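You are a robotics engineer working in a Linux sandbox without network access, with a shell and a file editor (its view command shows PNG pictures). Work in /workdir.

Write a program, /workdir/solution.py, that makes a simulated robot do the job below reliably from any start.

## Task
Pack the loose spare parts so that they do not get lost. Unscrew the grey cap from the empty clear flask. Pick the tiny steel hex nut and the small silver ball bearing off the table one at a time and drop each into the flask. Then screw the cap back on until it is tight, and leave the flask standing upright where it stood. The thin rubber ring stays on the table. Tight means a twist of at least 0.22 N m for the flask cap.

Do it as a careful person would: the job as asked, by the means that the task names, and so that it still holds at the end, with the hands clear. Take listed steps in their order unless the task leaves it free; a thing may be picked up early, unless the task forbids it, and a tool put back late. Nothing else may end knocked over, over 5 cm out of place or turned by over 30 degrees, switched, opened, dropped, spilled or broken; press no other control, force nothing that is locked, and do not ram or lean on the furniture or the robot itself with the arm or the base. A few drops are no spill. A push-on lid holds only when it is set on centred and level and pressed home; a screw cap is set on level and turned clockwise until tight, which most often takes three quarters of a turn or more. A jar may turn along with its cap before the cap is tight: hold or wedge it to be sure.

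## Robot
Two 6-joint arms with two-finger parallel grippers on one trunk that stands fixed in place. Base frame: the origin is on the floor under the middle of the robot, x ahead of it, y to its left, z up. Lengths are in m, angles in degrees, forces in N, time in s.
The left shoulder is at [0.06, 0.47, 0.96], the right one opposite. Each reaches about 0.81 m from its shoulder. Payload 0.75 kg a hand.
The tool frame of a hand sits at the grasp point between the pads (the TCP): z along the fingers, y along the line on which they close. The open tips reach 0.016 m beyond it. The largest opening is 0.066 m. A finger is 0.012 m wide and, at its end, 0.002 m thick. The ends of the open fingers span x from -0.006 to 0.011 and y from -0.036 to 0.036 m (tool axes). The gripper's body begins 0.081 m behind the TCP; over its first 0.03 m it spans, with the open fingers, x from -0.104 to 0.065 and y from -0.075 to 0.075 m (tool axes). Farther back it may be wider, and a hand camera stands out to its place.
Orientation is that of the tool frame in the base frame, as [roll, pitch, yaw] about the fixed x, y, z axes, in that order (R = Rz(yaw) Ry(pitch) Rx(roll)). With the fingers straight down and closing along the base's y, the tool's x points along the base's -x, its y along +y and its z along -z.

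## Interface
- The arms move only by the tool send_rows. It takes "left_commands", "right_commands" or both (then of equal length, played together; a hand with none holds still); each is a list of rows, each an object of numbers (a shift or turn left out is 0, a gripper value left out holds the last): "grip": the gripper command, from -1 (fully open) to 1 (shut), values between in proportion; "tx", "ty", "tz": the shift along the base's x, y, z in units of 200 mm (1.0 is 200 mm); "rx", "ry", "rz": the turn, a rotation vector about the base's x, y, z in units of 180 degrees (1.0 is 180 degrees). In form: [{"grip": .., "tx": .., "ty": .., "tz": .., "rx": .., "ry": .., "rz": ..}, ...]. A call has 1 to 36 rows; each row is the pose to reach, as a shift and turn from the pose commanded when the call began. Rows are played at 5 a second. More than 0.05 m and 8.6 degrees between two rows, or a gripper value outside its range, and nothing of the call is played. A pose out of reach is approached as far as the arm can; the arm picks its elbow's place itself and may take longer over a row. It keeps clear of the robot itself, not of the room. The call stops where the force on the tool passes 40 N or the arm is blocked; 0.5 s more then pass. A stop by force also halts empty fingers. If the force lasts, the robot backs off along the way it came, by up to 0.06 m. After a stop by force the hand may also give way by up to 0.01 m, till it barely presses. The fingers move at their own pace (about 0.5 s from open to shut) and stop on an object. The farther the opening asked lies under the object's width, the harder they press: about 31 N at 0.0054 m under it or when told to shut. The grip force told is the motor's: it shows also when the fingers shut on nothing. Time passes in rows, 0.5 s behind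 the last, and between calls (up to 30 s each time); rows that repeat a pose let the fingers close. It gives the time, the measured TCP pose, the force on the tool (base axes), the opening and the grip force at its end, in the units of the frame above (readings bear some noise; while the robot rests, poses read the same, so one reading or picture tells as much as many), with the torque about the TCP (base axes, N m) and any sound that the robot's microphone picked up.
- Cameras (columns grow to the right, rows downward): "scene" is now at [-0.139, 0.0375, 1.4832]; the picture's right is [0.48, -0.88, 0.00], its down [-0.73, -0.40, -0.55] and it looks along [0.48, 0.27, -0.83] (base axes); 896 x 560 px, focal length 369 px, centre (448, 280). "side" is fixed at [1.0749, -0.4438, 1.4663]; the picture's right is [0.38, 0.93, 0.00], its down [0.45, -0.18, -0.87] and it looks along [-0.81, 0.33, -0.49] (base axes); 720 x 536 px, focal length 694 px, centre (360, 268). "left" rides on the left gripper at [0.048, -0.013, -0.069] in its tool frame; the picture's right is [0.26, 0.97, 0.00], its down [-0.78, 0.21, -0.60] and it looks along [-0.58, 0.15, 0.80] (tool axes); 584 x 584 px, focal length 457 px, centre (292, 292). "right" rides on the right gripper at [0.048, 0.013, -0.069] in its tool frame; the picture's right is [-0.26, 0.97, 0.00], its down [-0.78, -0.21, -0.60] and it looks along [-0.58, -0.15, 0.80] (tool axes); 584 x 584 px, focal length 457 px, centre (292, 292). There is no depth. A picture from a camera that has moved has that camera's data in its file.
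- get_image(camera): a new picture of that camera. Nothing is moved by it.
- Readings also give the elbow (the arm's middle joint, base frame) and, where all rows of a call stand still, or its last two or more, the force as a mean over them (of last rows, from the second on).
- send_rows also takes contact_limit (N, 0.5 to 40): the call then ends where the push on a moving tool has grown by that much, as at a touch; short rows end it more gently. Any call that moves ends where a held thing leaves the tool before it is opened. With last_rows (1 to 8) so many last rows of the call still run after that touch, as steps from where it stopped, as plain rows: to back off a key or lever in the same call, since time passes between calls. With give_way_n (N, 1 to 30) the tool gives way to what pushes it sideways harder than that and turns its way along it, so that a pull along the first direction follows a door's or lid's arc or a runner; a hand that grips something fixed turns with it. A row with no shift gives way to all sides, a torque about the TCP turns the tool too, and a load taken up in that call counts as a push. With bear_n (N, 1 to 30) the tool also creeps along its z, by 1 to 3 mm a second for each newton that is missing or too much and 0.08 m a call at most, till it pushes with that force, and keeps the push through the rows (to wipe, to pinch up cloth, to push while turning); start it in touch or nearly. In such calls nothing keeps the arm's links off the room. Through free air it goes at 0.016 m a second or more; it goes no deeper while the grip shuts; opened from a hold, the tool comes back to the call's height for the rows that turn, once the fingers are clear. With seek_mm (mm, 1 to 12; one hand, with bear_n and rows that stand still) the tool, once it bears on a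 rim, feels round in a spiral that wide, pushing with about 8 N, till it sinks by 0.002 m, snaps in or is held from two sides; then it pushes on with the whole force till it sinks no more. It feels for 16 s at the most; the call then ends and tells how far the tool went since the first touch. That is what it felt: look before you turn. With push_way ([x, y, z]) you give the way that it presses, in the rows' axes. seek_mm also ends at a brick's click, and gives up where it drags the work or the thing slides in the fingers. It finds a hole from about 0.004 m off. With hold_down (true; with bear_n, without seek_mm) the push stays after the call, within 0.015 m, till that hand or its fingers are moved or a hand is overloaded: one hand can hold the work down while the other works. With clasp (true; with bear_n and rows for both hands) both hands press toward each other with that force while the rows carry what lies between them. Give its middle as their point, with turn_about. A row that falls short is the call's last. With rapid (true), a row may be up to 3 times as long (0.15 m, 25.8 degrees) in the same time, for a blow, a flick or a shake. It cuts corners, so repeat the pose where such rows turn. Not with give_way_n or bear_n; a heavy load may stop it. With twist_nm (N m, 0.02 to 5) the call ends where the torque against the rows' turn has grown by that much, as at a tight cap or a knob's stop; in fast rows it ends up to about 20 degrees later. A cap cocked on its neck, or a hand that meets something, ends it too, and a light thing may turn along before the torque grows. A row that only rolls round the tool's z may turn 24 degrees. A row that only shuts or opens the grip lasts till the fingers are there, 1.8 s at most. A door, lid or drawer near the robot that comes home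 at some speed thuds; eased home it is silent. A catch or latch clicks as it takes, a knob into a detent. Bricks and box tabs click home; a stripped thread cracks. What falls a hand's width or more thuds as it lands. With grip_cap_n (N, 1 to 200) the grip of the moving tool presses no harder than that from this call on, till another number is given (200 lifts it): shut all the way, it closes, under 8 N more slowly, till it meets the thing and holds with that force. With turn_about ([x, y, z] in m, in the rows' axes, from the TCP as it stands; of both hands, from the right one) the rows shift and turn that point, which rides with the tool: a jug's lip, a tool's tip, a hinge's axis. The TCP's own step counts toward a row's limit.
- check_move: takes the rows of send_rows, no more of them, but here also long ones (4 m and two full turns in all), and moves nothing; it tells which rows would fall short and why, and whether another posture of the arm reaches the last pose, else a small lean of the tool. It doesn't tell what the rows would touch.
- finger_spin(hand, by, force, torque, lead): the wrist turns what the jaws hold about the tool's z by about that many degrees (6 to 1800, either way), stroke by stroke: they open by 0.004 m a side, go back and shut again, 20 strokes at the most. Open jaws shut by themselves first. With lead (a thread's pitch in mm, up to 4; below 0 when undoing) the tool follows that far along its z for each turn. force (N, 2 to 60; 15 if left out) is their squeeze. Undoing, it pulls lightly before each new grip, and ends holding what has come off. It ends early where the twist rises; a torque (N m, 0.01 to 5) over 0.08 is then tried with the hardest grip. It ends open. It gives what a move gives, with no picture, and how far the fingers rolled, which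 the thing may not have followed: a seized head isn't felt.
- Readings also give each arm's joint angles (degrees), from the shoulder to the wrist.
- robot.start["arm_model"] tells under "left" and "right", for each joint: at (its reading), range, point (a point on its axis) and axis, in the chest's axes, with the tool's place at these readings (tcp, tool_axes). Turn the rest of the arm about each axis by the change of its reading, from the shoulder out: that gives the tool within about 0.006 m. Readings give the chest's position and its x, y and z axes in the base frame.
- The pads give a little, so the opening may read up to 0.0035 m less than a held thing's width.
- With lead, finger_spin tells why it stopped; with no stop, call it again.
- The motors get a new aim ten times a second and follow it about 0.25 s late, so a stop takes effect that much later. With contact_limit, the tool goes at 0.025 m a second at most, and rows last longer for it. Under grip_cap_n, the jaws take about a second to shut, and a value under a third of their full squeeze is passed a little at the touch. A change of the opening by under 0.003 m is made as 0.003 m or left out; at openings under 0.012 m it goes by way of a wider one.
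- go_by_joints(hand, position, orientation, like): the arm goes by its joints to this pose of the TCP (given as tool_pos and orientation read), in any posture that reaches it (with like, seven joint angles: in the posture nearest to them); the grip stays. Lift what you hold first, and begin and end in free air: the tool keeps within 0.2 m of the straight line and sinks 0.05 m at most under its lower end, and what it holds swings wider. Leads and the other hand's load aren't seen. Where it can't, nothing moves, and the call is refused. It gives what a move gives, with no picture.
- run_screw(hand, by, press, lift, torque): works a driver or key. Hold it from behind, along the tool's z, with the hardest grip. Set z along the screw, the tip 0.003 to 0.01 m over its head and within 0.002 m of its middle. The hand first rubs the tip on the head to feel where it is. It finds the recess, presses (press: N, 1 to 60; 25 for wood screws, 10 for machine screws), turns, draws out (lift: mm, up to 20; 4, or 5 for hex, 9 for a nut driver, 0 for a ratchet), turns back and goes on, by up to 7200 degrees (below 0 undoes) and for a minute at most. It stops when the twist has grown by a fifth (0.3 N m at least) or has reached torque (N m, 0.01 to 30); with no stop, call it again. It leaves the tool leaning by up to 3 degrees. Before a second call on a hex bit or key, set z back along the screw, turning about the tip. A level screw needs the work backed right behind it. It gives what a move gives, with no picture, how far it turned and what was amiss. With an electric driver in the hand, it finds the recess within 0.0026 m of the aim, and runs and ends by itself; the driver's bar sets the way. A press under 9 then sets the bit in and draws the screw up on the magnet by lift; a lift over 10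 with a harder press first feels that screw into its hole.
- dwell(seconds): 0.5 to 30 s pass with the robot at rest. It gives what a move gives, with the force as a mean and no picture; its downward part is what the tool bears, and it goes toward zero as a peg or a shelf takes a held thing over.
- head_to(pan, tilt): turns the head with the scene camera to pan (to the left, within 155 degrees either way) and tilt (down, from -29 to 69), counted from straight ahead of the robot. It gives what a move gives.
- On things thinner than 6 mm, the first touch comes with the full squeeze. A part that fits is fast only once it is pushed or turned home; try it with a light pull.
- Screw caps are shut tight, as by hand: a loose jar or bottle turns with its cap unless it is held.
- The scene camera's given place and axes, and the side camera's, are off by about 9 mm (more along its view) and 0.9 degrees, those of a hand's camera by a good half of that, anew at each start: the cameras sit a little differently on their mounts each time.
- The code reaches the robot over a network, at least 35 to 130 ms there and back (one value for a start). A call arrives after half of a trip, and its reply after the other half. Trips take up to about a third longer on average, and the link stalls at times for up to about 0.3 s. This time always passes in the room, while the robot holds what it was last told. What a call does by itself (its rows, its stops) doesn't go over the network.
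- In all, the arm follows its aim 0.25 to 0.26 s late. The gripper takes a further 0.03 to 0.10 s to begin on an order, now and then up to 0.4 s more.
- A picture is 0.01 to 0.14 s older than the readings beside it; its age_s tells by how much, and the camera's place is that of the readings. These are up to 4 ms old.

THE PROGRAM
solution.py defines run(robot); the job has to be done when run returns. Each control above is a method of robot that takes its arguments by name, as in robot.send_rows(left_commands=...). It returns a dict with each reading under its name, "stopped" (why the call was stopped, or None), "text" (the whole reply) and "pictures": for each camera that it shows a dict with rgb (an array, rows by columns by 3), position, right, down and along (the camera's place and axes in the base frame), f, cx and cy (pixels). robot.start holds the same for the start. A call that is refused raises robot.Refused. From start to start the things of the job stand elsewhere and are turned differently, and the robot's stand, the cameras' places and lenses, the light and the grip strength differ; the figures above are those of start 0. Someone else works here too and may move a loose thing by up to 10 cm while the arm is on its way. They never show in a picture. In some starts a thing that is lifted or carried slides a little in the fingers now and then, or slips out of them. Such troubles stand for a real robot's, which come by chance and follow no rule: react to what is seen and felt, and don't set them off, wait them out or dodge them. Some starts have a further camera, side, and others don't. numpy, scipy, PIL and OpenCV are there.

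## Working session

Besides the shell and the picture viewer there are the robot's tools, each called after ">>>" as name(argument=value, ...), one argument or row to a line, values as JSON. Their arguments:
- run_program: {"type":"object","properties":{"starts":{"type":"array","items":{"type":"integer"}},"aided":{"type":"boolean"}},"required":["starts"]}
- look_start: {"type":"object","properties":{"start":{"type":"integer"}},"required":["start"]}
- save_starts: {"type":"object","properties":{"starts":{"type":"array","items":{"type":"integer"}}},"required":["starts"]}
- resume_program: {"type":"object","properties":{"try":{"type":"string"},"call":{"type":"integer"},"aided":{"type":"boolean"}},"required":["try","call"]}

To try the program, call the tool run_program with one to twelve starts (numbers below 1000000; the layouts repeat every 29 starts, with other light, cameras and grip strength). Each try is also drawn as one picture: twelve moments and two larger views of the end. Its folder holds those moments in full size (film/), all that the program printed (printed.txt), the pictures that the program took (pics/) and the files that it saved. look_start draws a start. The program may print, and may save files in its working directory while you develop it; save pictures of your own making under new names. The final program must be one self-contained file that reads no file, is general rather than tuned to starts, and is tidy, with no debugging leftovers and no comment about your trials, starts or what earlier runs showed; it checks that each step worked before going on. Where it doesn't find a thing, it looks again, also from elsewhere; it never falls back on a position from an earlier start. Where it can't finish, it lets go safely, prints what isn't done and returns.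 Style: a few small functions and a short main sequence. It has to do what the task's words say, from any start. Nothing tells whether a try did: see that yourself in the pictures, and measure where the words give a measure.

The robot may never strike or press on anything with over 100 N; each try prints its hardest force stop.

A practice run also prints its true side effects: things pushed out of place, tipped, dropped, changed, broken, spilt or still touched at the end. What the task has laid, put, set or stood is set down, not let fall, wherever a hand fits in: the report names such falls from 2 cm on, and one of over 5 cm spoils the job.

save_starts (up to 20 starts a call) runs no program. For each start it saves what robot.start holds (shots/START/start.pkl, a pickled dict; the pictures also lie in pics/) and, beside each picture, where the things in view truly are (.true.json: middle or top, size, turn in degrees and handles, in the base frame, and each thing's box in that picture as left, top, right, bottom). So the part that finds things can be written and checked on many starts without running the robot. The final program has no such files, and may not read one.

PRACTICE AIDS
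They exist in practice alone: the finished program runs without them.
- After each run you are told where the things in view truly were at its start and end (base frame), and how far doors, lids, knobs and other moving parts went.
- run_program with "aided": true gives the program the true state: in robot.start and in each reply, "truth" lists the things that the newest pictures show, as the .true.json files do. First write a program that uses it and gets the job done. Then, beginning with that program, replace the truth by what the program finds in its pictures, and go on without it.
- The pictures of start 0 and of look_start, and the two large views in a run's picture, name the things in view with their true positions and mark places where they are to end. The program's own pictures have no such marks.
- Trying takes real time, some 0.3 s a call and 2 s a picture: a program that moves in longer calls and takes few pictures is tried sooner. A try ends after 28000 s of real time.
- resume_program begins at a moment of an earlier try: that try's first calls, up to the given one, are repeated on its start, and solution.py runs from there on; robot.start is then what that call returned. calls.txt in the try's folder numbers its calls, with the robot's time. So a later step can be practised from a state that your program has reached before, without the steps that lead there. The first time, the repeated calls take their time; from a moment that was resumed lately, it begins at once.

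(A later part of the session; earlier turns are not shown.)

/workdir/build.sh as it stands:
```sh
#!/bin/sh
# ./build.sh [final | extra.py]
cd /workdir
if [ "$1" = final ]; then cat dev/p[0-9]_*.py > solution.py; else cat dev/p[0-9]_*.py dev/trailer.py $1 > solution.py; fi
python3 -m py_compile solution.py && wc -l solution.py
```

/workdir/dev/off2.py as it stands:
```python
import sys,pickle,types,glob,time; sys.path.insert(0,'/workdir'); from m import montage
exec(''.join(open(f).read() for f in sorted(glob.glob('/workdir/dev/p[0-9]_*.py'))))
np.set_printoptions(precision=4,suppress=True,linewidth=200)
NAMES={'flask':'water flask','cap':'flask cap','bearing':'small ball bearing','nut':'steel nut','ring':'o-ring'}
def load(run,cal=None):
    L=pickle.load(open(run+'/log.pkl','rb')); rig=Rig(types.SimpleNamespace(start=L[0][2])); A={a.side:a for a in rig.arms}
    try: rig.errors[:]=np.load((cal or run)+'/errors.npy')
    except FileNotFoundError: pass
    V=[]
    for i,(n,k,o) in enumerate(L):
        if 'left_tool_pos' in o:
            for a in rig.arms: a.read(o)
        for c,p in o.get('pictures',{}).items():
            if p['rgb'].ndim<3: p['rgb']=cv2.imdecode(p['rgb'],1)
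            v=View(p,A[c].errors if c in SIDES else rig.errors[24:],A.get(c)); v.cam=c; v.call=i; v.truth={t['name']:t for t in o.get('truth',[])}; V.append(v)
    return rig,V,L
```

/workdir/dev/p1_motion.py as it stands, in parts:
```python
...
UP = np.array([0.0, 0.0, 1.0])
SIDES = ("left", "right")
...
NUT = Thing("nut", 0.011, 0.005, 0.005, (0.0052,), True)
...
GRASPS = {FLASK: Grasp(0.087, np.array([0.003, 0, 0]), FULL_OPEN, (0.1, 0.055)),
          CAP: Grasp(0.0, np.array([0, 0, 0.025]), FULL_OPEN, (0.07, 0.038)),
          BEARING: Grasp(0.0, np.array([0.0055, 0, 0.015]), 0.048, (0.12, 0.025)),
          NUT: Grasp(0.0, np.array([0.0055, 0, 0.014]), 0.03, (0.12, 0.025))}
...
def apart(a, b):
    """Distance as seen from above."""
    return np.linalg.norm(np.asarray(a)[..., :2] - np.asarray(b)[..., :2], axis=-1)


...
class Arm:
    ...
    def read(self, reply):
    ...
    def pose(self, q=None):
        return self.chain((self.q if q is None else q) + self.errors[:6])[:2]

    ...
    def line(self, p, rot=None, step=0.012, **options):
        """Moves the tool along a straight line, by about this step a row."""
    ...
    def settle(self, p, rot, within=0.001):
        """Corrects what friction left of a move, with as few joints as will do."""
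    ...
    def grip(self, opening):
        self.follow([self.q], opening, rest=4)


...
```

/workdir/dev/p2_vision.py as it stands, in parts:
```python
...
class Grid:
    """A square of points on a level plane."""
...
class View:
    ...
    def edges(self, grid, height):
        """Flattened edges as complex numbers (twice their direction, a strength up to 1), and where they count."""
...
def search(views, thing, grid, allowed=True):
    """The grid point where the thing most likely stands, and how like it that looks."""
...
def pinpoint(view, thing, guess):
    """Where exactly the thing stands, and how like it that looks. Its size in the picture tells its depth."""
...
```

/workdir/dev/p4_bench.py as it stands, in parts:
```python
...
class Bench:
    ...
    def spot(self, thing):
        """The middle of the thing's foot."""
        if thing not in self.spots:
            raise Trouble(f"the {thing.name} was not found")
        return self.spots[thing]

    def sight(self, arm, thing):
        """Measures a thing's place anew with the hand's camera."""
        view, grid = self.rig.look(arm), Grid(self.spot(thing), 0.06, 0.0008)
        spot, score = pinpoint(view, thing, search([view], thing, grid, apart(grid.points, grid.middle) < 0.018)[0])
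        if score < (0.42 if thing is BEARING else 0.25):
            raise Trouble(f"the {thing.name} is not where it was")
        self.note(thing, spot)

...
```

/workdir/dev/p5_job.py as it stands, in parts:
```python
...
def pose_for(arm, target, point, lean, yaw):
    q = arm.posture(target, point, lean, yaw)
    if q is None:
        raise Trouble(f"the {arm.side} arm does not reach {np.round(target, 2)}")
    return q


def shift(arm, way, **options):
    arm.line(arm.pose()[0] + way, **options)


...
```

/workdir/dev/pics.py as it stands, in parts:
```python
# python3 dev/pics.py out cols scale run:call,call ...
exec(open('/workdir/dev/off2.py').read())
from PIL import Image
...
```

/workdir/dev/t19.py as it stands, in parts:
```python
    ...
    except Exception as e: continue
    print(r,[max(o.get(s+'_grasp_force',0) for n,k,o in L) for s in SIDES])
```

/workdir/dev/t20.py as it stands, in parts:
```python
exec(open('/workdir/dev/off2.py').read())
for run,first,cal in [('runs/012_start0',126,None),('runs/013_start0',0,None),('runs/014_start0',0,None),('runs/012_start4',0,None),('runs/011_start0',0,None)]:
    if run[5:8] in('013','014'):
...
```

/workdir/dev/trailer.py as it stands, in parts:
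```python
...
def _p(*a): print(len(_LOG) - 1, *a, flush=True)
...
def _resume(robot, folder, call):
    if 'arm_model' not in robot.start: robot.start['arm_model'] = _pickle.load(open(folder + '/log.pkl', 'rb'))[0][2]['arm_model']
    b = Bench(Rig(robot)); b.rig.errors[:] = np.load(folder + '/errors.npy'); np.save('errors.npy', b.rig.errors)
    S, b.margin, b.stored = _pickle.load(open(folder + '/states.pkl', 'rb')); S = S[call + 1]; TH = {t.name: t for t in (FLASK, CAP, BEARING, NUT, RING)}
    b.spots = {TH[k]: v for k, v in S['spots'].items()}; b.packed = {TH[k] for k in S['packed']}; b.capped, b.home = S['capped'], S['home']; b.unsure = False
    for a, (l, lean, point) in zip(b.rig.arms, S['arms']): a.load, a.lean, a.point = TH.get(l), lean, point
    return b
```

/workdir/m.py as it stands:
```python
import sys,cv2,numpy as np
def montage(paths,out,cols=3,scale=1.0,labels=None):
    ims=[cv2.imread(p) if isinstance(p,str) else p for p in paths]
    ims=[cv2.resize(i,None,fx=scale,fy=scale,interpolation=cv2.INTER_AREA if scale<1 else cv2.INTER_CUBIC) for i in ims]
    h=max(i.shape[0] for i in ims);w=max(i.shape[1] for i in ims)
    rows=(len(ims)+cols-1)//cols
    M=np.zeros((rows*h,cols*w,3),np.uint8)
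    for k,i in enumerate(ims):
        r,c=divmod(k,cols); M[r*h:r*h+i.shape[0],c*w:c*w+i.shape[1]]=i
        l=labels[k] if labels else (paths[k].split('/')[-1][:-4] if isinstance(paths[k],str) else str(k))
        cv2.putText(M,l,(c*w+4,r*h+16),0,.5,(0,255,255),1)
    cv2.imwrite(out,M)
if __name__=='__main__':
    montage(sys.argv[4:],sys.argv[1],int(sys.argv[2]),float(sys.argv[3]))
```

View /workdir/v/a.png

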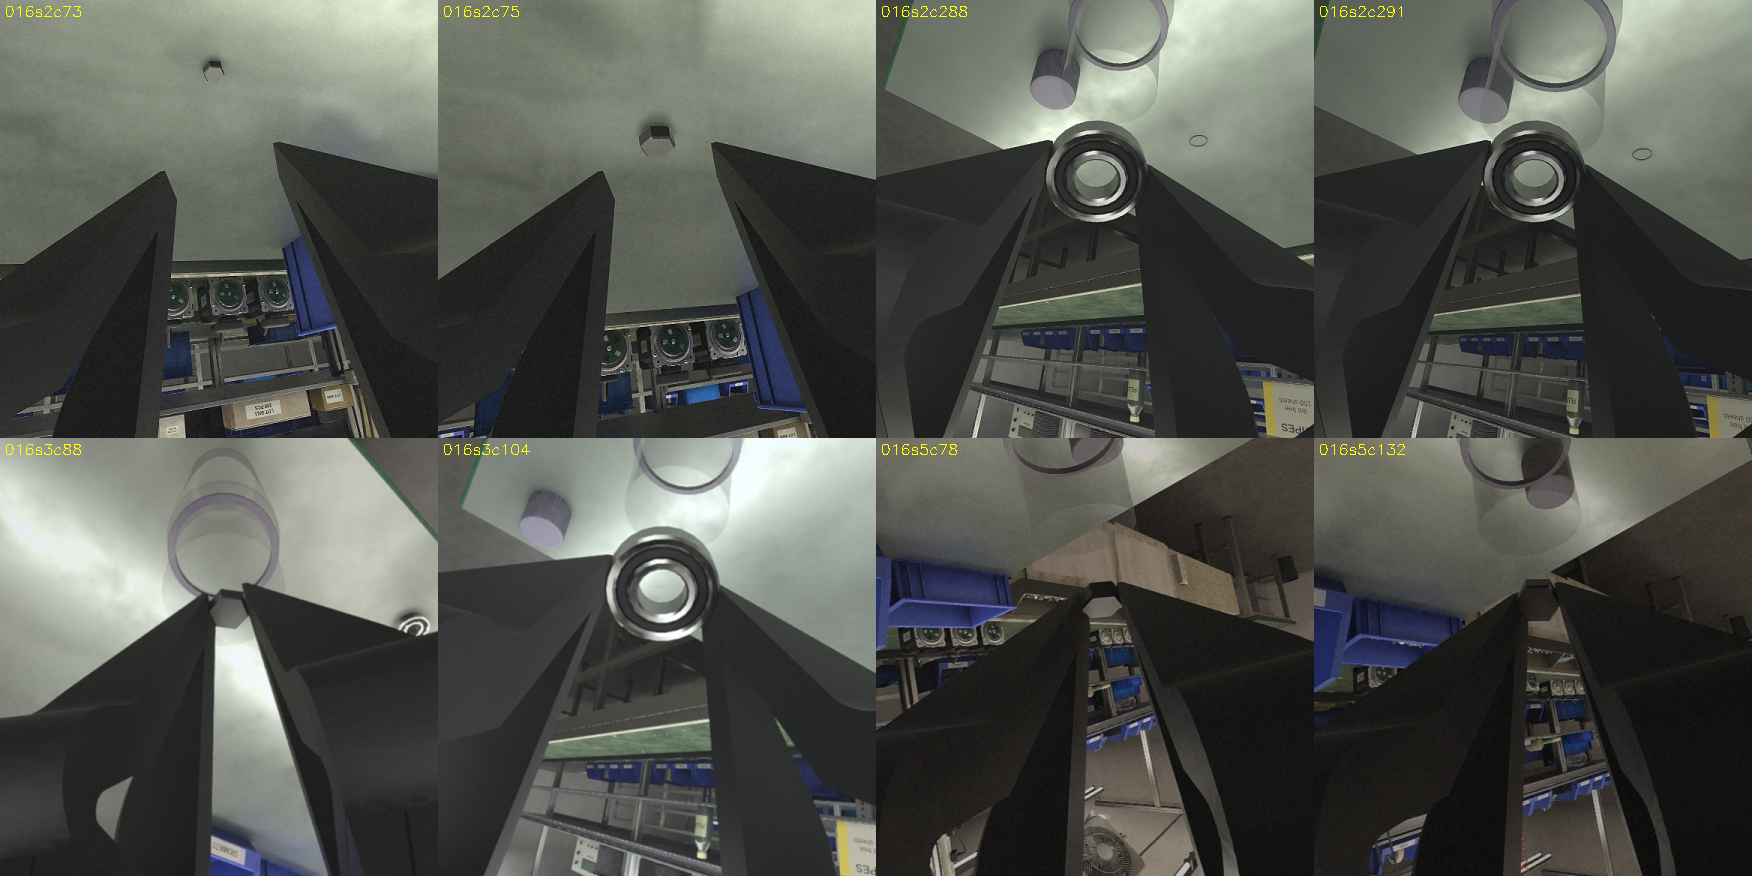

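```bash
cd /workdir && cat > dev/x1.py <<'E'
def _MAIN(robot):
    b=_resume(robot,'/workdir/runs/016_start2',76); H,W=b.rig.arms
    def truth():
        robot.get_image(camera='right'); c=_T['steel nut']; _p('     T',c['centre'],c['yaw'],c['tilt'],c['size'],c['foot_top_z'])
    truth()
    for o in (.02,.016,.0125,.009,.006,.003,0):
        W.grip(o); truth()
    shift(W,UP*.03); truth()
E
./build.sh dev/x1.py; cat > dev/t21.py <<'E'
import pickle,glob,numpy as np
import matplotlib; matplotlib.use('Agg'); import matplotlib.pyplot as plt
P=[]
for r in glob.glob('/workdir/runs/01[26]*/log.pkl'):
    for n,k,o in pickle.load(open(r,'rb')):
        for s in('left','right'):
            if s+'_commands' in k: P.append((o[s+'_joint angles'][3],np.linalg.norm(o[s+'_wrist_force']),o[s+'_tool_pos'][2]))
P=np.array(P); plt.figure(figsize=(10,5)); plt.scatter(P[:,0],P[:,1],c=P[:,2],s=8); plt.colorbar(); plt.grid(); plt.savefig('/workdir/v/b.png')
E
python3 dev/t21.py
```

```text
988 solution.pyTraceback (most recent call last):
  File "/workdir/dev/t21.py", line 2, in <module>
    import matplotlib; matplotlib.use('Agg'); import matplotlib.pyplot as plt
    ^^^^^^^^^^^^^^^^^
ModuleNotFoundError: No module named 'matplotlib'
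```

>>> resume_program(
  try="016_start2",
  call=76,
  aided=true,
)

```text
start 2: the program ran to its end; ended at 184 s after 17 calls; force stops 0; side effects: water flask was pushed out of place; ledge nut is still touched; picture: runs/017_start2/film.png
truly, at the start (base frame, m): water flask middle [0.486, 0.02, 0.887], turned -140.0 degrees; small ball bearing middle [0.422, 0.181, 0.804], turned -90.0 degrees; steel nut middle [0.616, -0.118, 0.802], turned 68.0 degrees; flask cap middle [0.486, 0.02, 0.959], turned -140.0 degrees
truly, at the end (base frame, m): water flask middle [0.352, -0.116, 0.887], turned -156.0 degrees; small ball bearing middle [0.422, 0.181, 0.804], turned -90.0 degrees; steel nut middle [0.617, -0.122, 0.814], turned 93.0 degrees; o-ring middle [0.58, -0.236, 0.801], turned -90.0 degrees; flask cap middle [0.395, -0.269, 0.818], turned -18.0 degrees; parts bin middle [0.805, 0.155, 0.863], turned -90.0 degrees
1      T [0.616, -0.118, 0.802] 68.0 0 [0.012, 0.01, 0.005] [0.8, 0.805]
2   grip 0.020 r [ 0.6153 -0.1148  0.8153] w 0.0199 F [-17.9 -11.4   4.8] tw -0.04 q7 -1
3      T [0.616, -0.118, 0.802] 68.0 0 [0.012, 0.01, 0.005] [0.8, 0.805]
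4   grip 0.016 r [ 0.6167 -0.1151  0.8153] w 0.0160 F [-1.7  0.1  5.5] tw -0.06 q7 -1
5      T [0.617, -0.119, 0.802] 68.0 0 [0.012, 0.01, 0.005] [0.8, 0.805]
6   grip 0.013 r [ 0.617  -0.1157  0.8152] w 0.0129 F [-2.1 -0.9  4.8] tw -0.07 q7 -1
7      T [0.618, -0.12, 0.802] 69.0 0 [0.012, 0.01, 0.005] [0.8, 0.805]
8   grip 0.009 r [ 0.6172 -0.1158  0.8152] w 0.0094 F [-9.6 -6.5  4.4] tw -0.10 q7 -1
9      T [0.62, -0.12, 0.804] 94.0 1 [0.012, 0.01, 0.005] [0.801, 0.806]
10   grip 0.006 r [ 0.6172 -0.1156  0.8152] w 0.0094 F [-9.7 -6.1  4.5] tw -0.07 q7 -1
11      T [0.62, -0.119, 0.804] 93.0 1 [0.012, 0.01, 0.005] [0.801, 0.806]
12   grip 0.003 r [ 0.6174 -0.1156  0.8152] w 0.0094 F [-9.9 -7.3  5.5] tw -0.07 q7 -1
13      T [0.62, -0.119, 0.804] 93.0 1 [0.012, 0.01, 0.005] [0.801, 0.806]
14   grip 0.000 r [ 0.6174 -0.1156  0.8152] w 0.0094 F [-8.7 -5.7  5.1] tw -0.06 q7 -1
15      T [0.62, -0.119, 0.804] 93.0 1 [0.012, 0.01, 0.005] [0.801, 0.806]
16   line [ -3.3  -2.3 -19.8] r [ 0.6141 -0.1179  0.8254] w 0.0094 F [-1.6 -1.9 -8.3] tw 0.02 q7 -1
17      T [0.617, -0.122, 0.814] 93.0 3 [0.012, 0.01, 0.005] [0.811, 0.817]
17 end; sim time 183.4 cpu 1
```

```bash
cd /workdir && python3 - <<'E'
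import pickle,cv2,numpy as np,sys
sys.path.insert(0,'.')
from m import montage
L=pickle.load(open('runs/017_start2/log.pkl','rb')); fs=[]
for c in (1,3,5,7,9,17):
    im=cv2.imdecode(L[c][2]['pictures']['right']['rgb'],1)[130:290,210:390,::-1]
    im=np.uint8(255*(im/255.)**.6); f=f'v/n{c}.png'; cv2.imwrite(f,im); fs.append(f)
montage(fs,'v/a.png',3,3)
E
cat > dev/t21.py <<'E'
import pickle,glob,numpy as np
P=[]
for r in glob.glob('/workdir/runs/01[26]*/log.pkl'):
    for n,k,o in pickle.load(open(r,'rb')):
        for s in('left','right'):
            if s+'_commands' in k: P.append((o[s+'_joint angles'][3],np.linalg.norm(o[s+'_wrist_force']),o[s+'_tool_pos'][2]))
P=np.array(P)
for a in range(25,130,5):
    m=(P[:,0]>=a)&(P[:,0]<a+5)
    if m.any(): print(a,m.sum(),np.percentile(P[m,1],[50,90,100]).round(0))
E
python3 dev/t21.py
```

```text
25 2 [23. 35. 37.]
30 3 [36. 37. 37.]
35 4 [29. 33. 33.]
40 6 [17. 34. 35.]
45 49 [24. 28. 31.]
50 12 [21. 26. 28.]
55 15 [15. 25. 27.]
60 27 [21. 24. 27.]
65 43 [10. 22. 28.]
70 112 [17. 22. 25.]
75 138 [15. 20. 24.]
80 9 [11. 18. 18.]
85 58 [ 8. 15. 18.]
90 113 [14. 18. 22.]
95 134 [12. 16. 19.]
100 151 [10. 15. 23.]
105 77 [ 6. 16. 21.]
110 16 [11. 17. 19.]
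115 60 [ 7. 12. 18.]
120 9 [14. 16. 17.]
125 22 [ 9. 16. 18.]
```

View /workdir/v/a.png

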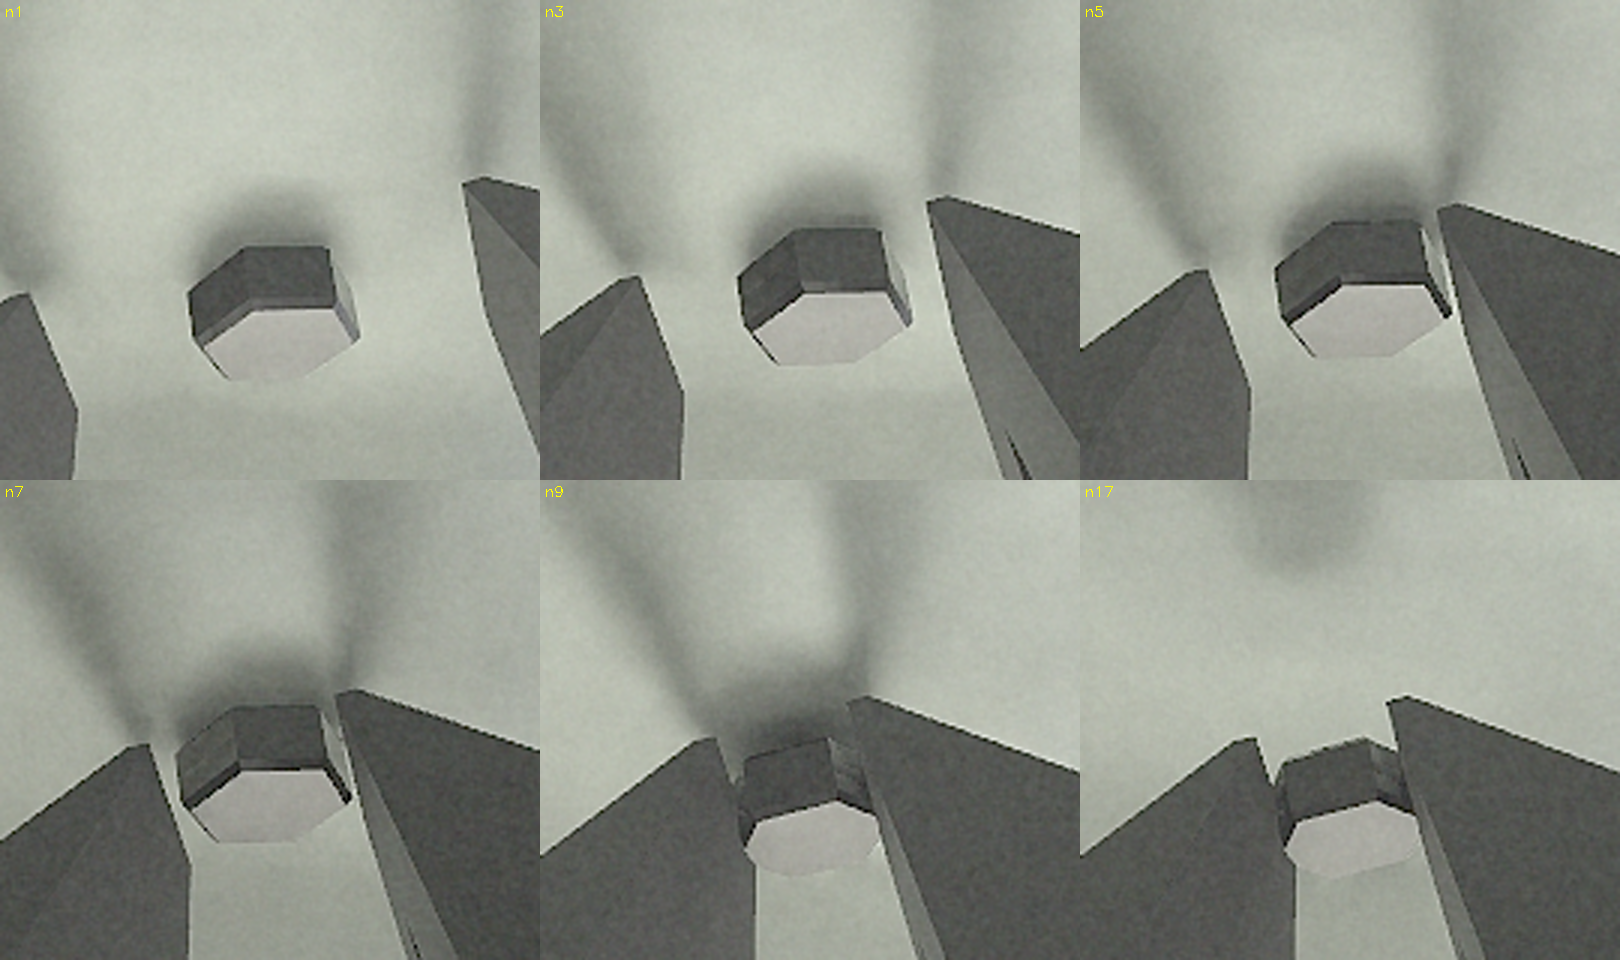

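```bash
cd /workdir && cat > dev/x1.py <<'E'
def _MAIN(robot):
    b=_resume(robot,'/workdir/runs/016_start2',75); H,W=b.rig.arms; G=GRASPS[NUT]
    def truth():
        robot.get_image(camera='right'); c=_T['steel nut']; return np.array(c['centre']+[c['yaw'],c['tilt']])
    for slow,angle,fwd in [(1,0,0),(1,0,3),(1,0,-3),(1,28,3),(1,28,0),(1,-28,-3),(1,-20,5),(0,0,3),(0,0,0),(0,0,-3),(0,28,3),(0,28,0),(0,-28,-2)]:
        t0=truth(); lean=np.radians(30)
        heading=np.degrees(np.arctan2(*(b.spot(NUT)-W.shoulder)[1::-1])); yaw=np.radians((t0[3]-heading+angle+30)%60-30); h=np.radians(heading)+yaw
        def goal(back,off=0): return W.pose(pose_for(W,b.spot(NUT)+off*1e-3*np.array([np.cos(h),np.sin(h),0]),G.point+UP*back,lean,yaw))
        W.line(*goal(.025),rest=2); b.sight(W,NUT); W.settle(*goal(.025,fwd),within=.0015); W.line(*goal(0,fwd),step=.006)
        if slow:
            W.grip(.014); W.grip(.008)
        W.grip(0); p,rot=W.pose(); t1=truth(); w=W.width
        rel=(b.spot(NUT)-p-rot@[.0087,0,.016])*1e3
        shift(W,UP*.03); t2=truth()
        _p('RES slow',slow,'angle',angle,'fwd',fwd,'nut ahead of corner %.1f, table above corner %.1f'%(rel@[np.cos(h),np.sin(h),0],rel[2]),'w %.4f %.4f'%(w,W.width),'moved',((t1-t0)*[1e3,1e3,1e3,1,1]).round(),'lifted',t2[2],t2[4])
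        if W.width<.005: break
        W.line(p-UP*.001,rot,step=.005); W.grip(.03); shift(W,-rot[:,2]*.025)
E
./build.sh dev/x1.py
```

```text
997 solution.py
```

>>> resume_program(
  try="016_start2",
  call=75,
  aided=true,
)

```text
start 2: the program ran to its end; ended at 271 s after 85 calls; force stops 0; side effects: water flask was pushed out of place; picture: runs/018_start2/film.png
truly, at the start (base frame, m): water flask middle [0.486, 0.02, 0.887], turned -140.0 degrees; small ball bearing middle [0.422, 0.181, 0.804], turned -90.0 degrees; steel nut middle [0.616, -0.118, 0.802], turned 68.0 degrees; flask cap middle [0.486, 0.02, 0.959], turned -140.0 degrees
truly, at the end (base frame, m): water flask middle [0.352, -0.116, 0.887], turned -156.0 degrees; small ball bearing middle [0.422, 0.181, 0.804], turned -90.0 degrees; steel nut middle [0.63, -0.101, 0.802], turned 79.0 degrees; o-ring middle [0.58, -0.236, 0.801], turned -90.0 degrees; flask cap middle [0.395, -0.269, 0.818], turned -18.0 degrees; parts bin middle [0.805, 0.155, 0.863], turned -90.0 degrees
ip 0.000 r [ 0.6274 -0.1068  0.8152] w 0.0105 F [-19.  -11.7   3.5] tw 0.10 q7 -5
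55   line [ 1.  -0.8  0.2] r [ 0.6284 -0.1076  0.8454] w 0.0105 F [-1.  -0.6 -7.4] tw 0.03 q7 -5
56 RES slow 1 angle 28 fwd 3 nut ahead of corner -2.8, table above corner -0.1 w 0.0105 0.0105 moved [2. 0. 1. 0. 0.] lifted 0.833 1.0
57   line [ 1.5 -0.6  1.1] r [ 0.629  -0.1074  0.8153] w 0.0105 F [11.2  7.   7.1] tw -0.06 q7 -5
58   grip 0.030 r [ 0.6314 -0.1112  0.8153] w 0.0300 F [-10.4  -6.9   4.4] tw -0.03 q7 -6
59   line [-2.6  3.  -1.6] r [ 0.6185 -0.1155  0.8353] w 0.0304 F [26.8 15.1 -4.5] tw 0.04 q7 -6
61   line [-1.6  1.6  0.6] r [ 0.6112 -0.1139  0.834 ] w 0.0304 F [12.5  7.9 -5.8] tw 0.02 q7 -6
62   pin r nut [ 0.6273 -0.1084  0.7981] 0.44 off [ 0.3  5.6 -1.9] tilt 0
64   settle [0.9 0.1 1.6]
65   line [ 1.4 -1.3  2.4] r [ 0.6268 -0.1109  0.8153] w 0.0304 F [-5.1 -2.1  4.2] tw 0.06 q7 -6
66   grip 0.014 r [ 0.6274 -0.1109  0.8153] w 0.0137 F [-16.7  -9.7   4.7] tw -0.06 q7 -6
67   grip 0.008 r [ 0.6284 -0.1111  0.8153] w 0.0105 F [-9.9 -6.2  3.2] tw 0.04 q7 -6
68   grip 0.000 r [ 0.6283 -0.111   0.8152] w 0.0105 F [-4.5 -1.3  5.8] tw -0.03 q7 -6
70   line [-1.4 -1.5 -3.5] r [ 0.627  -0.1125  0.8417] w 0.0105 F [-1.2 -1.6 -8.6] tw 0.02 q7 -6
71 RES slow 1 angle 28 fwd 0 nut ahead of corner 0.1, table above corner 1.1 w 0.0105 0.0105 moved [ 2. -2.  1.  1.  1.] lifted 0.83 1.0
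72   line [0.2 0.4 1.1] r [ 0.6285 -0.1106  0.8153] w 0.0105 F [1.7 1.3 5.3] tw -0.01 q7 -6
73   grip 0.030 r [ 0.6303 -0.1126  0.8153] w 0.0300 F [3.5 0.  6.1] tw -0.08 q7 -6
74   line [-1.2  0.1 -2.2] r [ 0.6188 -0.1199  0.8346] w 0.0304 F [24.1 14.5 -5. ] tw 0.03 q7 -6
76   line [-1.   1.2 -0. ] r [ 0.6152 -0.1169  0.8346] w 0.0304 F [-3.5 -1.6  2.7] tw -0.08 q7 -15
77   pin r nut [ 0.6306 -0.1093  0.7979] 0.50 off [ 0.6  6.7 -2.1] tilt 0
78   settle [0.5 0.4 0.2]
79   line [-0.4 -0.1  2.4] r [ 0.6262 -0.1129  0.8151] w 0.0304 F [-24.4 -14.7   6.3] tw -0.01 q7 -15
80   grip 0.014 r [ 0.6259 -0.1104  0.8152] w 0.0144 F [-6.5 -3.5  6.3] tw 0.03 q7 -15
81   grip 0.008 r [ 0.6257 -0.1096  0.8151] w 0.0090 F [-23.6 -13.6   4.5] tw -0.05 q7 -15
82   grip 0.000 r [ 0.626  -0.1097  0.8151] w 0.0000 F [-18.5 -10.7   5.1] tw -0.03 q7 -15
84   line [ 0.1 -0.3 -2. ] r [ 0.626  -0.11    0.8431] w 0.0000 F [ 5.6  3.2 -6.9] tw 0.02 q7 -14
85 RES slow 1 angle -28 fwd -3 nut ahead of corner 3.2, table above corner 0.9 w 0.0000 0.0000 moved [ 0. 15.  0. 10.  0.] lifted 0.802 0.0
85 end; sim time 270.9 cpu 3
```

```bash
cd /workdir; grep -E "RES|TROUBLE" runs/018_start2/printed.txt
```

```text
12 RES slow 1 angle 0 fwd 0 nut ahead of corner -0.4, table above corner 1.0 w 0.0094 0.0094 moved [1. 1. 1. 0. 0.] lifted 0.832 0.0
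28 RES slow 1 angle 0 fwd 3 nut ahead of corner -4.8, table above corner 0.8 w 0.0094 0.0094 moved [ 1.  0.  1. -1.  1.] lifted 0.832 1.0
41 RES slow 1 angle 0 fwd -3 nut ahead of corner 2.6, table above corner 0.9 w 0.0090 0.0090 moved [1. 0. 1. 1. 1.] lifted 0.833 1.0
56 RES slow 1 angle 28 fwd 3 nut ahead of corner -2.8, table above corner -0.1 w 0.0105 0.0105 moved [2. 0. 1. 0. 0.] lifted 0.833 1.0
71 RES slow 1 angle 28 fwd 0 nut ahead of corner 0.1, table above corner 1.1 w 0.0105 0.0105 moved [ 2. -2.  1.  1.  1.] lifted 0.83 1.0
85 RES slow 1 angle -28 fwd -3 nut ahead of corner 3.2, table above corner 0.9 w 0.0000 0.0000 moved [ 0. 15.  0. 10.  0.] lifted 0.802 0.0
```

```bash
cd /workdir && sed -n '/^40 ==open/,/^70/p;/^107 ==close/,/^151/p' runs/016_start1/printed.txt | cut -c1-150; python3 - <<'E'
import pickle
L=pickle.load(open('/workdir/runs/016_start1/log.pkl','rb'))
last=None
for i,(n,k,o) in enumerate(L):
    if 105<i<165:
        t=[t for t in o.get('truth',[]) if t['name']=='water flask']
        print(i,n[:4],o.get('left_grip_width'),o.get('left_tool_pos'),(t[0]['centre'],t[0]['yaw'],t[0]['tilt']) if t else '')
E
```

```text
40 ==open_flask
40 station left [ 0.35 -0.1   0.8 ]
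42   pin l flask [ 0.354  -0.0745  0.7992] 0.41 off [-7.   7.5 -0.8] tilt 0
43   line [ 0.6 -0.6 -0.4] l [ 0.3291 -0.0278  0.8974] w 0.0659 F [-4.8 13.6  5.1] tw 0.05 q7 -3
44   pin l flask [ 0.3574 -0.0793  0.8005] 0.45 off [-3.6  2.7  0.5] tilt 0
45   settle [-0.1 -0.4  1.5]
46   line [0.  0.5 1.1] l [ 0.3577 -0.0792  0.8916] w 0.0659 F [-6.9 14.   5.5] tw 0.02 q7 -3
47   grip 0.000 l [ 0.3581 -0.0794  0.8915] w 0.0452 F [-7.  14.3  5.2] tw 0.06 q7 -3
47 ==carry left 
48   line [-0.3 -0.5 -2.9] l [ 0.3578 -0.0799  0.9045] w 0.0452 F [  8.7 -15.  -13. ] tw 0.07 q7 -3
49   line [-0.8 -0.2 -0.2] l [ 0.3494 -0.1006  0.9073] w 0.0452 F [-7.8 16.   3.8] tw -0.06 q7 -2
50   line [-0.2 -0.9  2.7] l [ 0.35   -0.1012  0.8912] w 0.0452 F [-4.8 12.3  7.1] tw 0.00 q7 -2
52   pin r cap [ 0.353  -0.0984  0.9386] 0.78 off [ 1.   6.6 -2.4] tilt 0
53   line [ 0.8  1.2 -0.1] r [ 0.3538 -0.0972  1.0016] w 0.0659 F [2.9 4.6 7.1] tw 0.00 q7 159
54   pin r cap [ 0.3528 -0.0987  0.9384] 0.73 off [ 0.8  6.3 -2.6] tilt 0
56   settle [-0.8  0.  -2.3]
57   line [-0.4 -0.8 -0.2] r [ 0.3524 -0.0994  0.9632] w 0.0659 F [2.4 5.4 6.9] tw -0.00 q7 159
57   settle [-0.4 -0.8 -0.2]
58   grip 0.000 r [ 0.353  -0.0999  0.9628] w 0.0416 F [4.  4.6 9.2] tw 0.01 q7 159
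60   roll False r [ 0.3528 -0.1003  0.9662] w 0.0416 F [-4.8 -6.3  5.7] tw 0.09 q7 -166
61   line [-0.5 -1.2 -5.4] r [ 0.3523 -0.1015  0.9788] w 0.0416 F [-0.1 -0.3 -9.8] tw 0.04 q7 -167
62   line [-1.2 -0.9  0. ] r [ 0.3511 -0.1024  1.0139] w 0.0416 F [-1.4 -1.3 -9.3] tw -0.01 q7 -167
62 ==put_down right
62 plan cap right [0. 0.]
64   STOP stopped in row 11 (right hand): the force on the tool changed by as much as was asked; the commanded pose now lies on the row's line, as far
64   line [ 1.6 -0.4 12.4] r [ 0.3926 -0.3149  0.8312] w 0.0414 F [1.  0.2 2.8] tw -0.04 q7 -1
64 ==withdraw right
65   grip 0.066 r [ 0.3925 -0.3149  0.8312] w 0.0655 F [ 2.5  1.5 -0.6] tw -0.01 q7 -1
66   line [-1.8 -1.1 -1.8] r [ 0.3905 -0.3159  0.8694] w 0.0655 F [-1.9 -1.6 -9.5] tw 0.01 q7 -1
67 ==withdraw left
68   grip 0.066 l [ 0.35   -0.1032  0.8911] w 0.0659 F [ 1.3 -1.4  1.5] tw 0.02 q7 -3
69   line [-0.3 -1.  10.3] l [ 0.323  -0.0512  0.9104] w 0.0659 F [  5.8 -14.1 -10.6] tw -0.03 q7 -2
70 ==pack nut
107 ==close_flask
107 station left [ 0.355 -0.105  0.8  ]
109   pin l flask [ 0.3514 -0.107   0.7984] 0.42 off [-0.6 -0.  -1.6] tilt 0
110   line [ 0.   2.1 -1.5] l [ 0.3271 -0.0569  0.8955] w 0.0657 F [-7.8 13.6  5.1] tw -0.04 q7 -3
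111   pin l flask [ 0.3515 -0.1067  0.799 ] 0.51 off [-0.5  0.3 -1. ] tilt 0
112   settle [ 0.6  0.2 -1.6]
113   line [ 1.4 -0.   1.6] l [ 0.3531 -0.1071  0.8906] w 0.0657 F [-6.7 16.7  5.6] tw -0.03 q7 -3
114   grip 0.000 l [ 0.3524 -0.1078  0.8899] w 0.0441 F [-4.2 10.9  5.6] tw 0.03 q7 -3
114 ==carry left 
114 plan cap right [0. 0.]
116   pin r cap [ 0.3922 -0.3156  0.7973] 0.84 off [ 4.2  5.4 -2.7] tilt 0
117   line [ 0.6 -0.2 -1.7] r [ 0.3928 -0.3158  0.8586] w 0.0659 F [2.4 2.1 6. ] tw -0.06 q7 -1
118   pin r cap [ 0.3924 -0.3157  0.7975] 0.85 off [ 4.4  5.3 -2.5] tilt 0
118   settle [ 0.4 -0.1 -1.9]
119   line [ 0.5 -0.1 -2.4] r [ 0.3929 -0.3158  0.8201] w 0.0659 F [3.9 2.1 5.9] tw -0.03 q7 -1
119   settle [ 0.5 -0.1 -2.4]
120   grip 0.000 r [ 0.3928 -0.3163  0.8195] w 0.0416 F [3.9 1.8 7.8] tw 0.03 q7 -1
121   line [-2.  -0.8 -5.1] r [ 0.3908 -0.3171  0.8444] w 0.0416 F [-2.5 -1.9 -9.5] tw 0.07 q7 -1
123   pin r cap [ 0.3512 -0.1063  1.0024] 0.69 off [ 0.2  6.7 -2.6] tilt 1
123   pin r cap [ 0.3497 -0.1062  0.9979] 0.22 off [-1.3  6.8 -7.1] tilt 1
123   held [ 1.2 -0.7 20.9] lean -0.1
124   pin r flask [ 0.3538 -0.101   0.7965] 0.43 off [ 0.8  7.  -3.5] tilt 0
125   line [0.6 0.5 0.6] r [ 0.3537 -0.1017  1.0069] w 0.0416 F [3.5 2.9 6.3] tw -0.01 q7 -161
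126   pin r cap [ 0.3542 -0.1001  0.986 ] 0.70 off [ 0.2  6.9 -2. ] tilt 0
126   pin r cap [ 0.3554 -0.0996  0.985 ] 0.24 off [ 1.4  7.4 -3. ] tilt 0
126   held [ 1.1 -1.1 21. ] lean -0.4
127   pin r flask [ 0.3536 -0.1009  0.7963] 0.41 off [ 0.6  7.1 -3.7] tilt 0
128   line [ 0.6 -0.4  2.3] r [ 0.3537 -0.1029  0.9986] w 0.0416 F [14.3 17.8  5.1] tw 0.02 q7 -161
129   settle [0.4 0.3 1.7]
130   line [0.2 0.8 0.7] r [ 0.3533 -0.1016  0.9829] w 0.0416 F [2.7 3.9 7. ] tw -0.03 q7 -161
131   line [-0.   0.5  1.5] r [ 0.3531 -0.1019  0.9627] w 0.0416 F [ 9.3  9.6 15.7] tw -0.06 q7 -161
132   grip 0.066 r [ 0.3526 -0.102   0.9606] w 0.0655 F [1.3 1.2 4.9] tw -0.06 q7 -161
133   line [-1.   0.1  0.6] r [ 0.3513 -0.1022  1.0012] w 0.0655 F [-1.7 -2.  -9. ] tw 0.02 q7 -161
135   pin r cap [ 0.3538 -0.1006  0.9415] 0.77 off [-0.2  6.4 -2.5] tilt 0
136   line [0.  0.2 0.5] r [ 0.3538 -0.1004  1.0051] w 0.0655 F [-3.2 -4.5  1.3] tw 0.05 q7 -161
137   pin r cap [ 0.3543 -0.1005  0.9417] 0.75 off [ 0.3  7.5 -2.3] tilt 0
137   settle [-0.4  0.1  0.3]
138   line [0.8 1.  1. ] r [ 0.3551 -0.0995  0.9677] w 0.0655 F [2.1 3.8 6.2] tw 0.02 q7 -161
140   settle [-0.7 -0.7 -2.5]
141   grip 0.000 r [ 0.3537 -0.1017  0.9666] w 0.0416 F [ 5.2  7.  -0.3] tw 0.01 q7 -161
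142   line [ 0.  -0.1  2.9] r [ 0.3537 -0.1018  0.9665] w 0.0416 F [ 5.2  5.1 12.8] tw -0.01 q7 -161
145   roll False r [ 0.3472 -0.0955  0.9633] w 0.0416 F [-11.6  -9.2   0. ] tw -0.65 q7 164
146   grip 0.066 r [ 0.3525 -0.1009  0.9604] w 0.0655 F [-5.  -6.4  0.6] tw -0.03 q7 166
148   roll False r [ 0.353  -0.1038  0.958 ] w 0.0655 F [-3.7 -5.3 -1. ] tw 0.08 q7 -166
149   grip 0.000 r [ 0.3467 -0.0969  0.9583] w 0.0422 F [-6.8 -1.8  0.1] tw 0.05 q7 -166
150   STOP stopped in row 3 (right hand): the torque grew by the amount asked; the commanded pose is now the measured one
150   roll True r [ 0.3463 -0.0969  0.9583] w 0.0422 F [2.6 3.9 2.2] tw 0.45 q7 -164
151   tight r [ 0.3462 -0.0967  0.9583] w 0.0422 F [ 1.  -0.3 -0.6] tw -0.51 q7 -163
106 get_ None None ([0.352, -0.107, 0.887], -31.0, 0)
107 send 0.0657 [0.2764, 0.4688, 1.1385] ([0.352, -0.107, 0.887], -31.0, 0)
108 send 0.0657 [0.2893, -0.0295, 0.9091] ([0.352, -0.107, 0.887], -31.0, 0)
109 get_ None None ([0.352, -0.107, 0.887], -31.0, 0)
110 send 0.0657 [0.3107, -0.0675, 0.9025] ([0.352, -0.107, 0.887], -31.0, 0)
111 get_ None None ([0.352, -0.107, 0.887], -31.0, 0)
112 send 0.0657 [0.3114, -0.069, 0.9029] ([0.352, -0.107, 0.887], -31.0, 0)
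113 send 0.0657 [0.336, -0.1179, 0.8975] ([0.352, -0.107, 0.887], -31.0, 0)
114 send 0.0441 [0.3352, -0.1186, 0.8968] ([0.353, -0.107, 0.887], -31.0, 0)
115 send 0.0441 [0.3353, -0.1191, 0.8968] ([0.353, -0.107, 0.887], -31.0, 0)
116 get_ None None ([0.353, -0.107, 0.887], -31.0, 0)
117 send 0.0441 [0.3352, -0.1192, 0.8968] ([0.353, -0.107, 0.887], -31.0, 0)
118 get_ None None ([0.353, -0.107, 0.887], -31.0, 0)
119 send 0.0441 [0.3353, -0.1194, 0.8968] ([0.353, -0.107, 0.887], -31.0, 0)
120 send 0.0441 [0.3353, -0.1195, 0.8967] ([0.353, -0.107, 0.887], -31.0, 0)
121 send 0.0441 [0.3353, -0.1196, 0.8968] ([0.353, -0.108, 0.887], -31.0, 0)
122 send 0.0441 [0.3353, -0.1197, 0.8968] ([0.353, -0.108, 0.887], -31.0, 0)
123 get_ None None ([0.353, -0.108, 0.887], -31.0, 0)
124 get_ None None ([0.353, -0.108, 0.887], -31.0, 0)
125 send 0.0441 [0.3353, -0.1198, 0.8968] ([0.353, -0.108, 0.887], -31.0, 0)
126 get_ None None ([0.353, -0.108, 0.887], -31.0, 0)
127 get_ None None ([0.353, -0.108, 0.887], -31.0, 0)
128 send 0.0441 [0.3354, -0.1198, 0.8968] ([0.353, -0.108, 0.887], -31.0, 0)
129 send 0.0441 [0.3353, -0.1199, 0.8968] ([0.353, -0.108, 0.887], -31.0, 0)
130 send 0.0441 [0.3354, -0.1199, 0.8968] ([0.353, -0.108, 0.887], -31.0, 0)
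131 send 0.0441 [0.3362, -0.1197, 0.8967] ([0.354, -0.108, 0.887], -31.0, 0)
132 send 0.0441 [0.3362, -0.1198, 0.8968] ([0.354, -0.108, 0.887], -31.0, 0)
133 send 0.0441 [0.3362, -0.1199, 0.8968] ([0.354, -0.108, 0.887], -31.0, 0)
134 send 0.0441 [0.3362, -0.12, 0.8968] ([0.354, -0.108, 0.887], -31.0, 0)
135 get_ None None ([0.354, -0.108, 0.887], -31.0, 0)
136 send 0.0441 [0.3362, -0.12, 0.8968] ([0.354, -0.108, 0.887], -31.0, 0)
137 get_ None None ([0.354, -0.108, 0.887], -31.0, 0)
138 send 0.0441 [0.3362, -0.1201, 0.8968] ([0.354, -0.108, 0.887], -31.0, 0)
139 send 0.0441 [0.3362, -0.1201, 0.8968] ([0.354, -0.108, 0.887], -31.0, 0)
140 send 0.0441 [0.3362, -0.1201, 0.8968] ([0.354, -0.108, 0.887], -31.0, 0)
141 send 0.0441 [0.3361, -0.1201, 0.8968] ([0.354, -0.108, 0.887], -31.0, 1)
142 send 0.0441 [0.3362, -0.1201, 0.8967] ([0.354, -0.108, 0.887], -31.0, 1)
143 send 0.0441 [0.3364, -0.1201, 0.8966] ([0.354, -0.108, 0.887], -31.0, 0)
144 send 0.0441 [0.3356, -0.1205, 0.8968] ([0.353, -0.109, 0.887], -31.0, 1)
145 send 0.0414 [0.334, -0.1216, 0.897] ([0.346, -0.099, 0.887], -70.0, 2)
146 send 0.0414 [0.3346, -0.1211, 0.8971] ([0.347, -0.099, 0.887], -69.0, 1)
147 send 0.0414 [0.3346, -0.1209, 0.8971] ([0.347, -0.099, 0.887], -69.0, 1)
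148 send 0.0414 [0.3343, -0.121, 0.8971] ([0.347, -0.099, 0.887], -69.0, 1)
149 send 0.0414 [0.3337, -0.1215, 0.8973] ([0.346, -0.099, 0.888], -70.0, 3)
150 send 0.0412 [0.3335, -0.1215, 0.8973] ([0.346, -0.099, 0.888], -72.0, 3)
151 send 0.0412 [0.3335, -0.1216, 0.8973] ([0.346, -0.099, 0.888], -72.0, 3)
152 send 0.0412 [0.3335, -0.1215, 0.8973] ([0.346, -0.099, 0.888], -72.0, 3)
153 send 0.0412 [0.3335, -0.1215, 0.8973] ([0.346, -0.099, 0.888], -72.0, 3)
154 send 0.0412 [0.3336, -0.1214, 0.8973] ([0.346, -0.099, 0.888], -72.0, 3)
155 send 0.0399 [0.3337, -0.1205, 0.9171] ([0.343, -0.092, 0.906], -74.0, 2)
156 send 0.0399 [0.3443, -0.09, 0.9184] ([0.352, -0.062, 0.908], -71.0, 2)
157 send 0.0399 [0.3414, -0.0913, 0.9017] ([0.35, -0.063, 0.891], -72.0, 2)
158 send 0.0399 [0.3416, -0.0917, 0.902] ([0.35, -0.063, 0.892], -72.0, 2)
159 send 0.0399 [0.3418, -0.0918, 0.9023] ([0.35, -0.064, 0.892], -72.0, 2)
160 send 0.0659 [0.3419, -0.092, 0.9025] ([0.349, -0.061, 0.887], -72.0, 0)
161 send 0.0659 [0.3134, -0.0395, 0.9155] ([0.349, -0.061, 0.887], -72.0, 0)
162 send 0.0659 [0.2735, 0.4688, 1.1403] ([0.349, -0.061, 0.887], -72.0, 0)
163 head 0.0659 [0.2735, 0.4689, 1.1407] ([0.349, -0.061, 0.887], -72.0, 0)
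164 get_ None None ([0.349, -0.061, 0.887], -72.0, 0)
```

```bash
cd /workdir && cat > dev/t22.py <<'E'
exec(open('/workdir/dev/off2.py').read())
def flats(view,spot):
    grid=Grid(spot,0.015,0.0003); edges=view.edges(grid,NUT.level)[0][apart(grid.points,spot)<0.0075]
    return np.sum(edges**3)/np.sum(np.abs(edges)**3)
for run in ['011_start0','011_start4','012_start0','012_start4','016_start1','016_start2','016_start3','016_start5']:
    rig,V,L=load('runs/'+run)
    print(run,[max(o.get(s+'_grasp_force',0) for n,k,o in L) for s in SIDES])
    for v in V:
        t=v.truth.get('steel nut')
        if not v.arm or not t or t['centre'][2]>.803: continue
        p,rot=v.arm.pose(v.q); d=np.array(t['centre'])-p
        if np.linalg.norm(d)>.16 or np.linalg.norm(np.cross(d,rot[:,2]))>.025 or np.linalg.norm(d)<.025: continue
        g=Grid(np.r_[t['centre'][:2],.8],0.06,0.0008); spot,sc=pinpoint(v,NUT,search([v],NUT,g,apart(g.points,g.middle)<.018)[0])
        f=flats(v,spot); print('  ',v.call,'d %.2f lean %.0f score %.2f'%(np.linalg.norm(d),np.degrees(np.arccos(-rot[2,2])),sc),'err %.1f conf %.2f'%((np.degrees(np.angle(f))/6-t['yaw']-90+30)%60-30,abs(f)))
E
python3 dev/t22.py
```

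```text
011_start0 [31.3, 31.6]
   79 d 0.14 lean 31 score 0.61 err -28.2 conf 0.64
   81 d 0.04 lean 30 score 0.54 err -27.7 conf 0.71
011_start4 [33.8, 33.4]
   74 d 0.13 lean 1 score 0.62 err -29.5 conf 0.63
012_start0 [31.5, 31.4]
   70 d 0.14 lean 30 score 0.61 err -28.5 conf 0.68
   72 d 0.04 lean 30 score 0.54 err -27.7 conf 0.69
012_start4 [33.2, 33.5]
   73 d 0.14 lean 1 score 0.60 err -29.8 conf 0.61
   75 d 0.04 lean 0 score 0.58 err -28.7 conf 0.58
016_start1 [31.7, 31.4]
   72 d 0.13 lean 0 score 0.61 err -28.9 conf 0.60
   74 d 0.04 lean 0 score 0.58 err -28.8 conf 0.58
016_start2 [33.4, 33.5]
   73 d 0.13 lean 30 score 0.41 err 28.7 conf 0.54
   75 d 0.04 lean 30 score 0.48 err 27.5 conf 0.54
016_start3 [33.4, 33.8]
   75 d 0.13 lean 0 score 0.54 err -29.3 conf 0.57
   77 d 0.04 lean 0 score 0.48 err 30.0 conf 0.59
016_start5 [33.6, 33.8]
   71 d 0.13 lean 31 score 0.44 err 26.2 conf 0.47
   73 d 0.04 lean 30 score 0.48 err 24.5 conf 0.42
   123 d 0.13 lean 0 score 0.38 err 29.9 conf 0.44
   125 d 0.04 lean 0 score 0.50 err -28.5 conf 0.44
   177 d 0.13 lean 0 score 0.44 err -29.2 conf 0.41
   179 d 0.04 lean 0 score 0.49 err -28.4 conf 0.45
   229 d 0.13 lean 0 score 0.48 err -29.8 conf 0.43
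   274 d 0.13 lean 1 score 0.45 err -29.5 conf 0.42
   276 d 0.04 lean 0 score 0.51 err -29.6 conf 0.51
```

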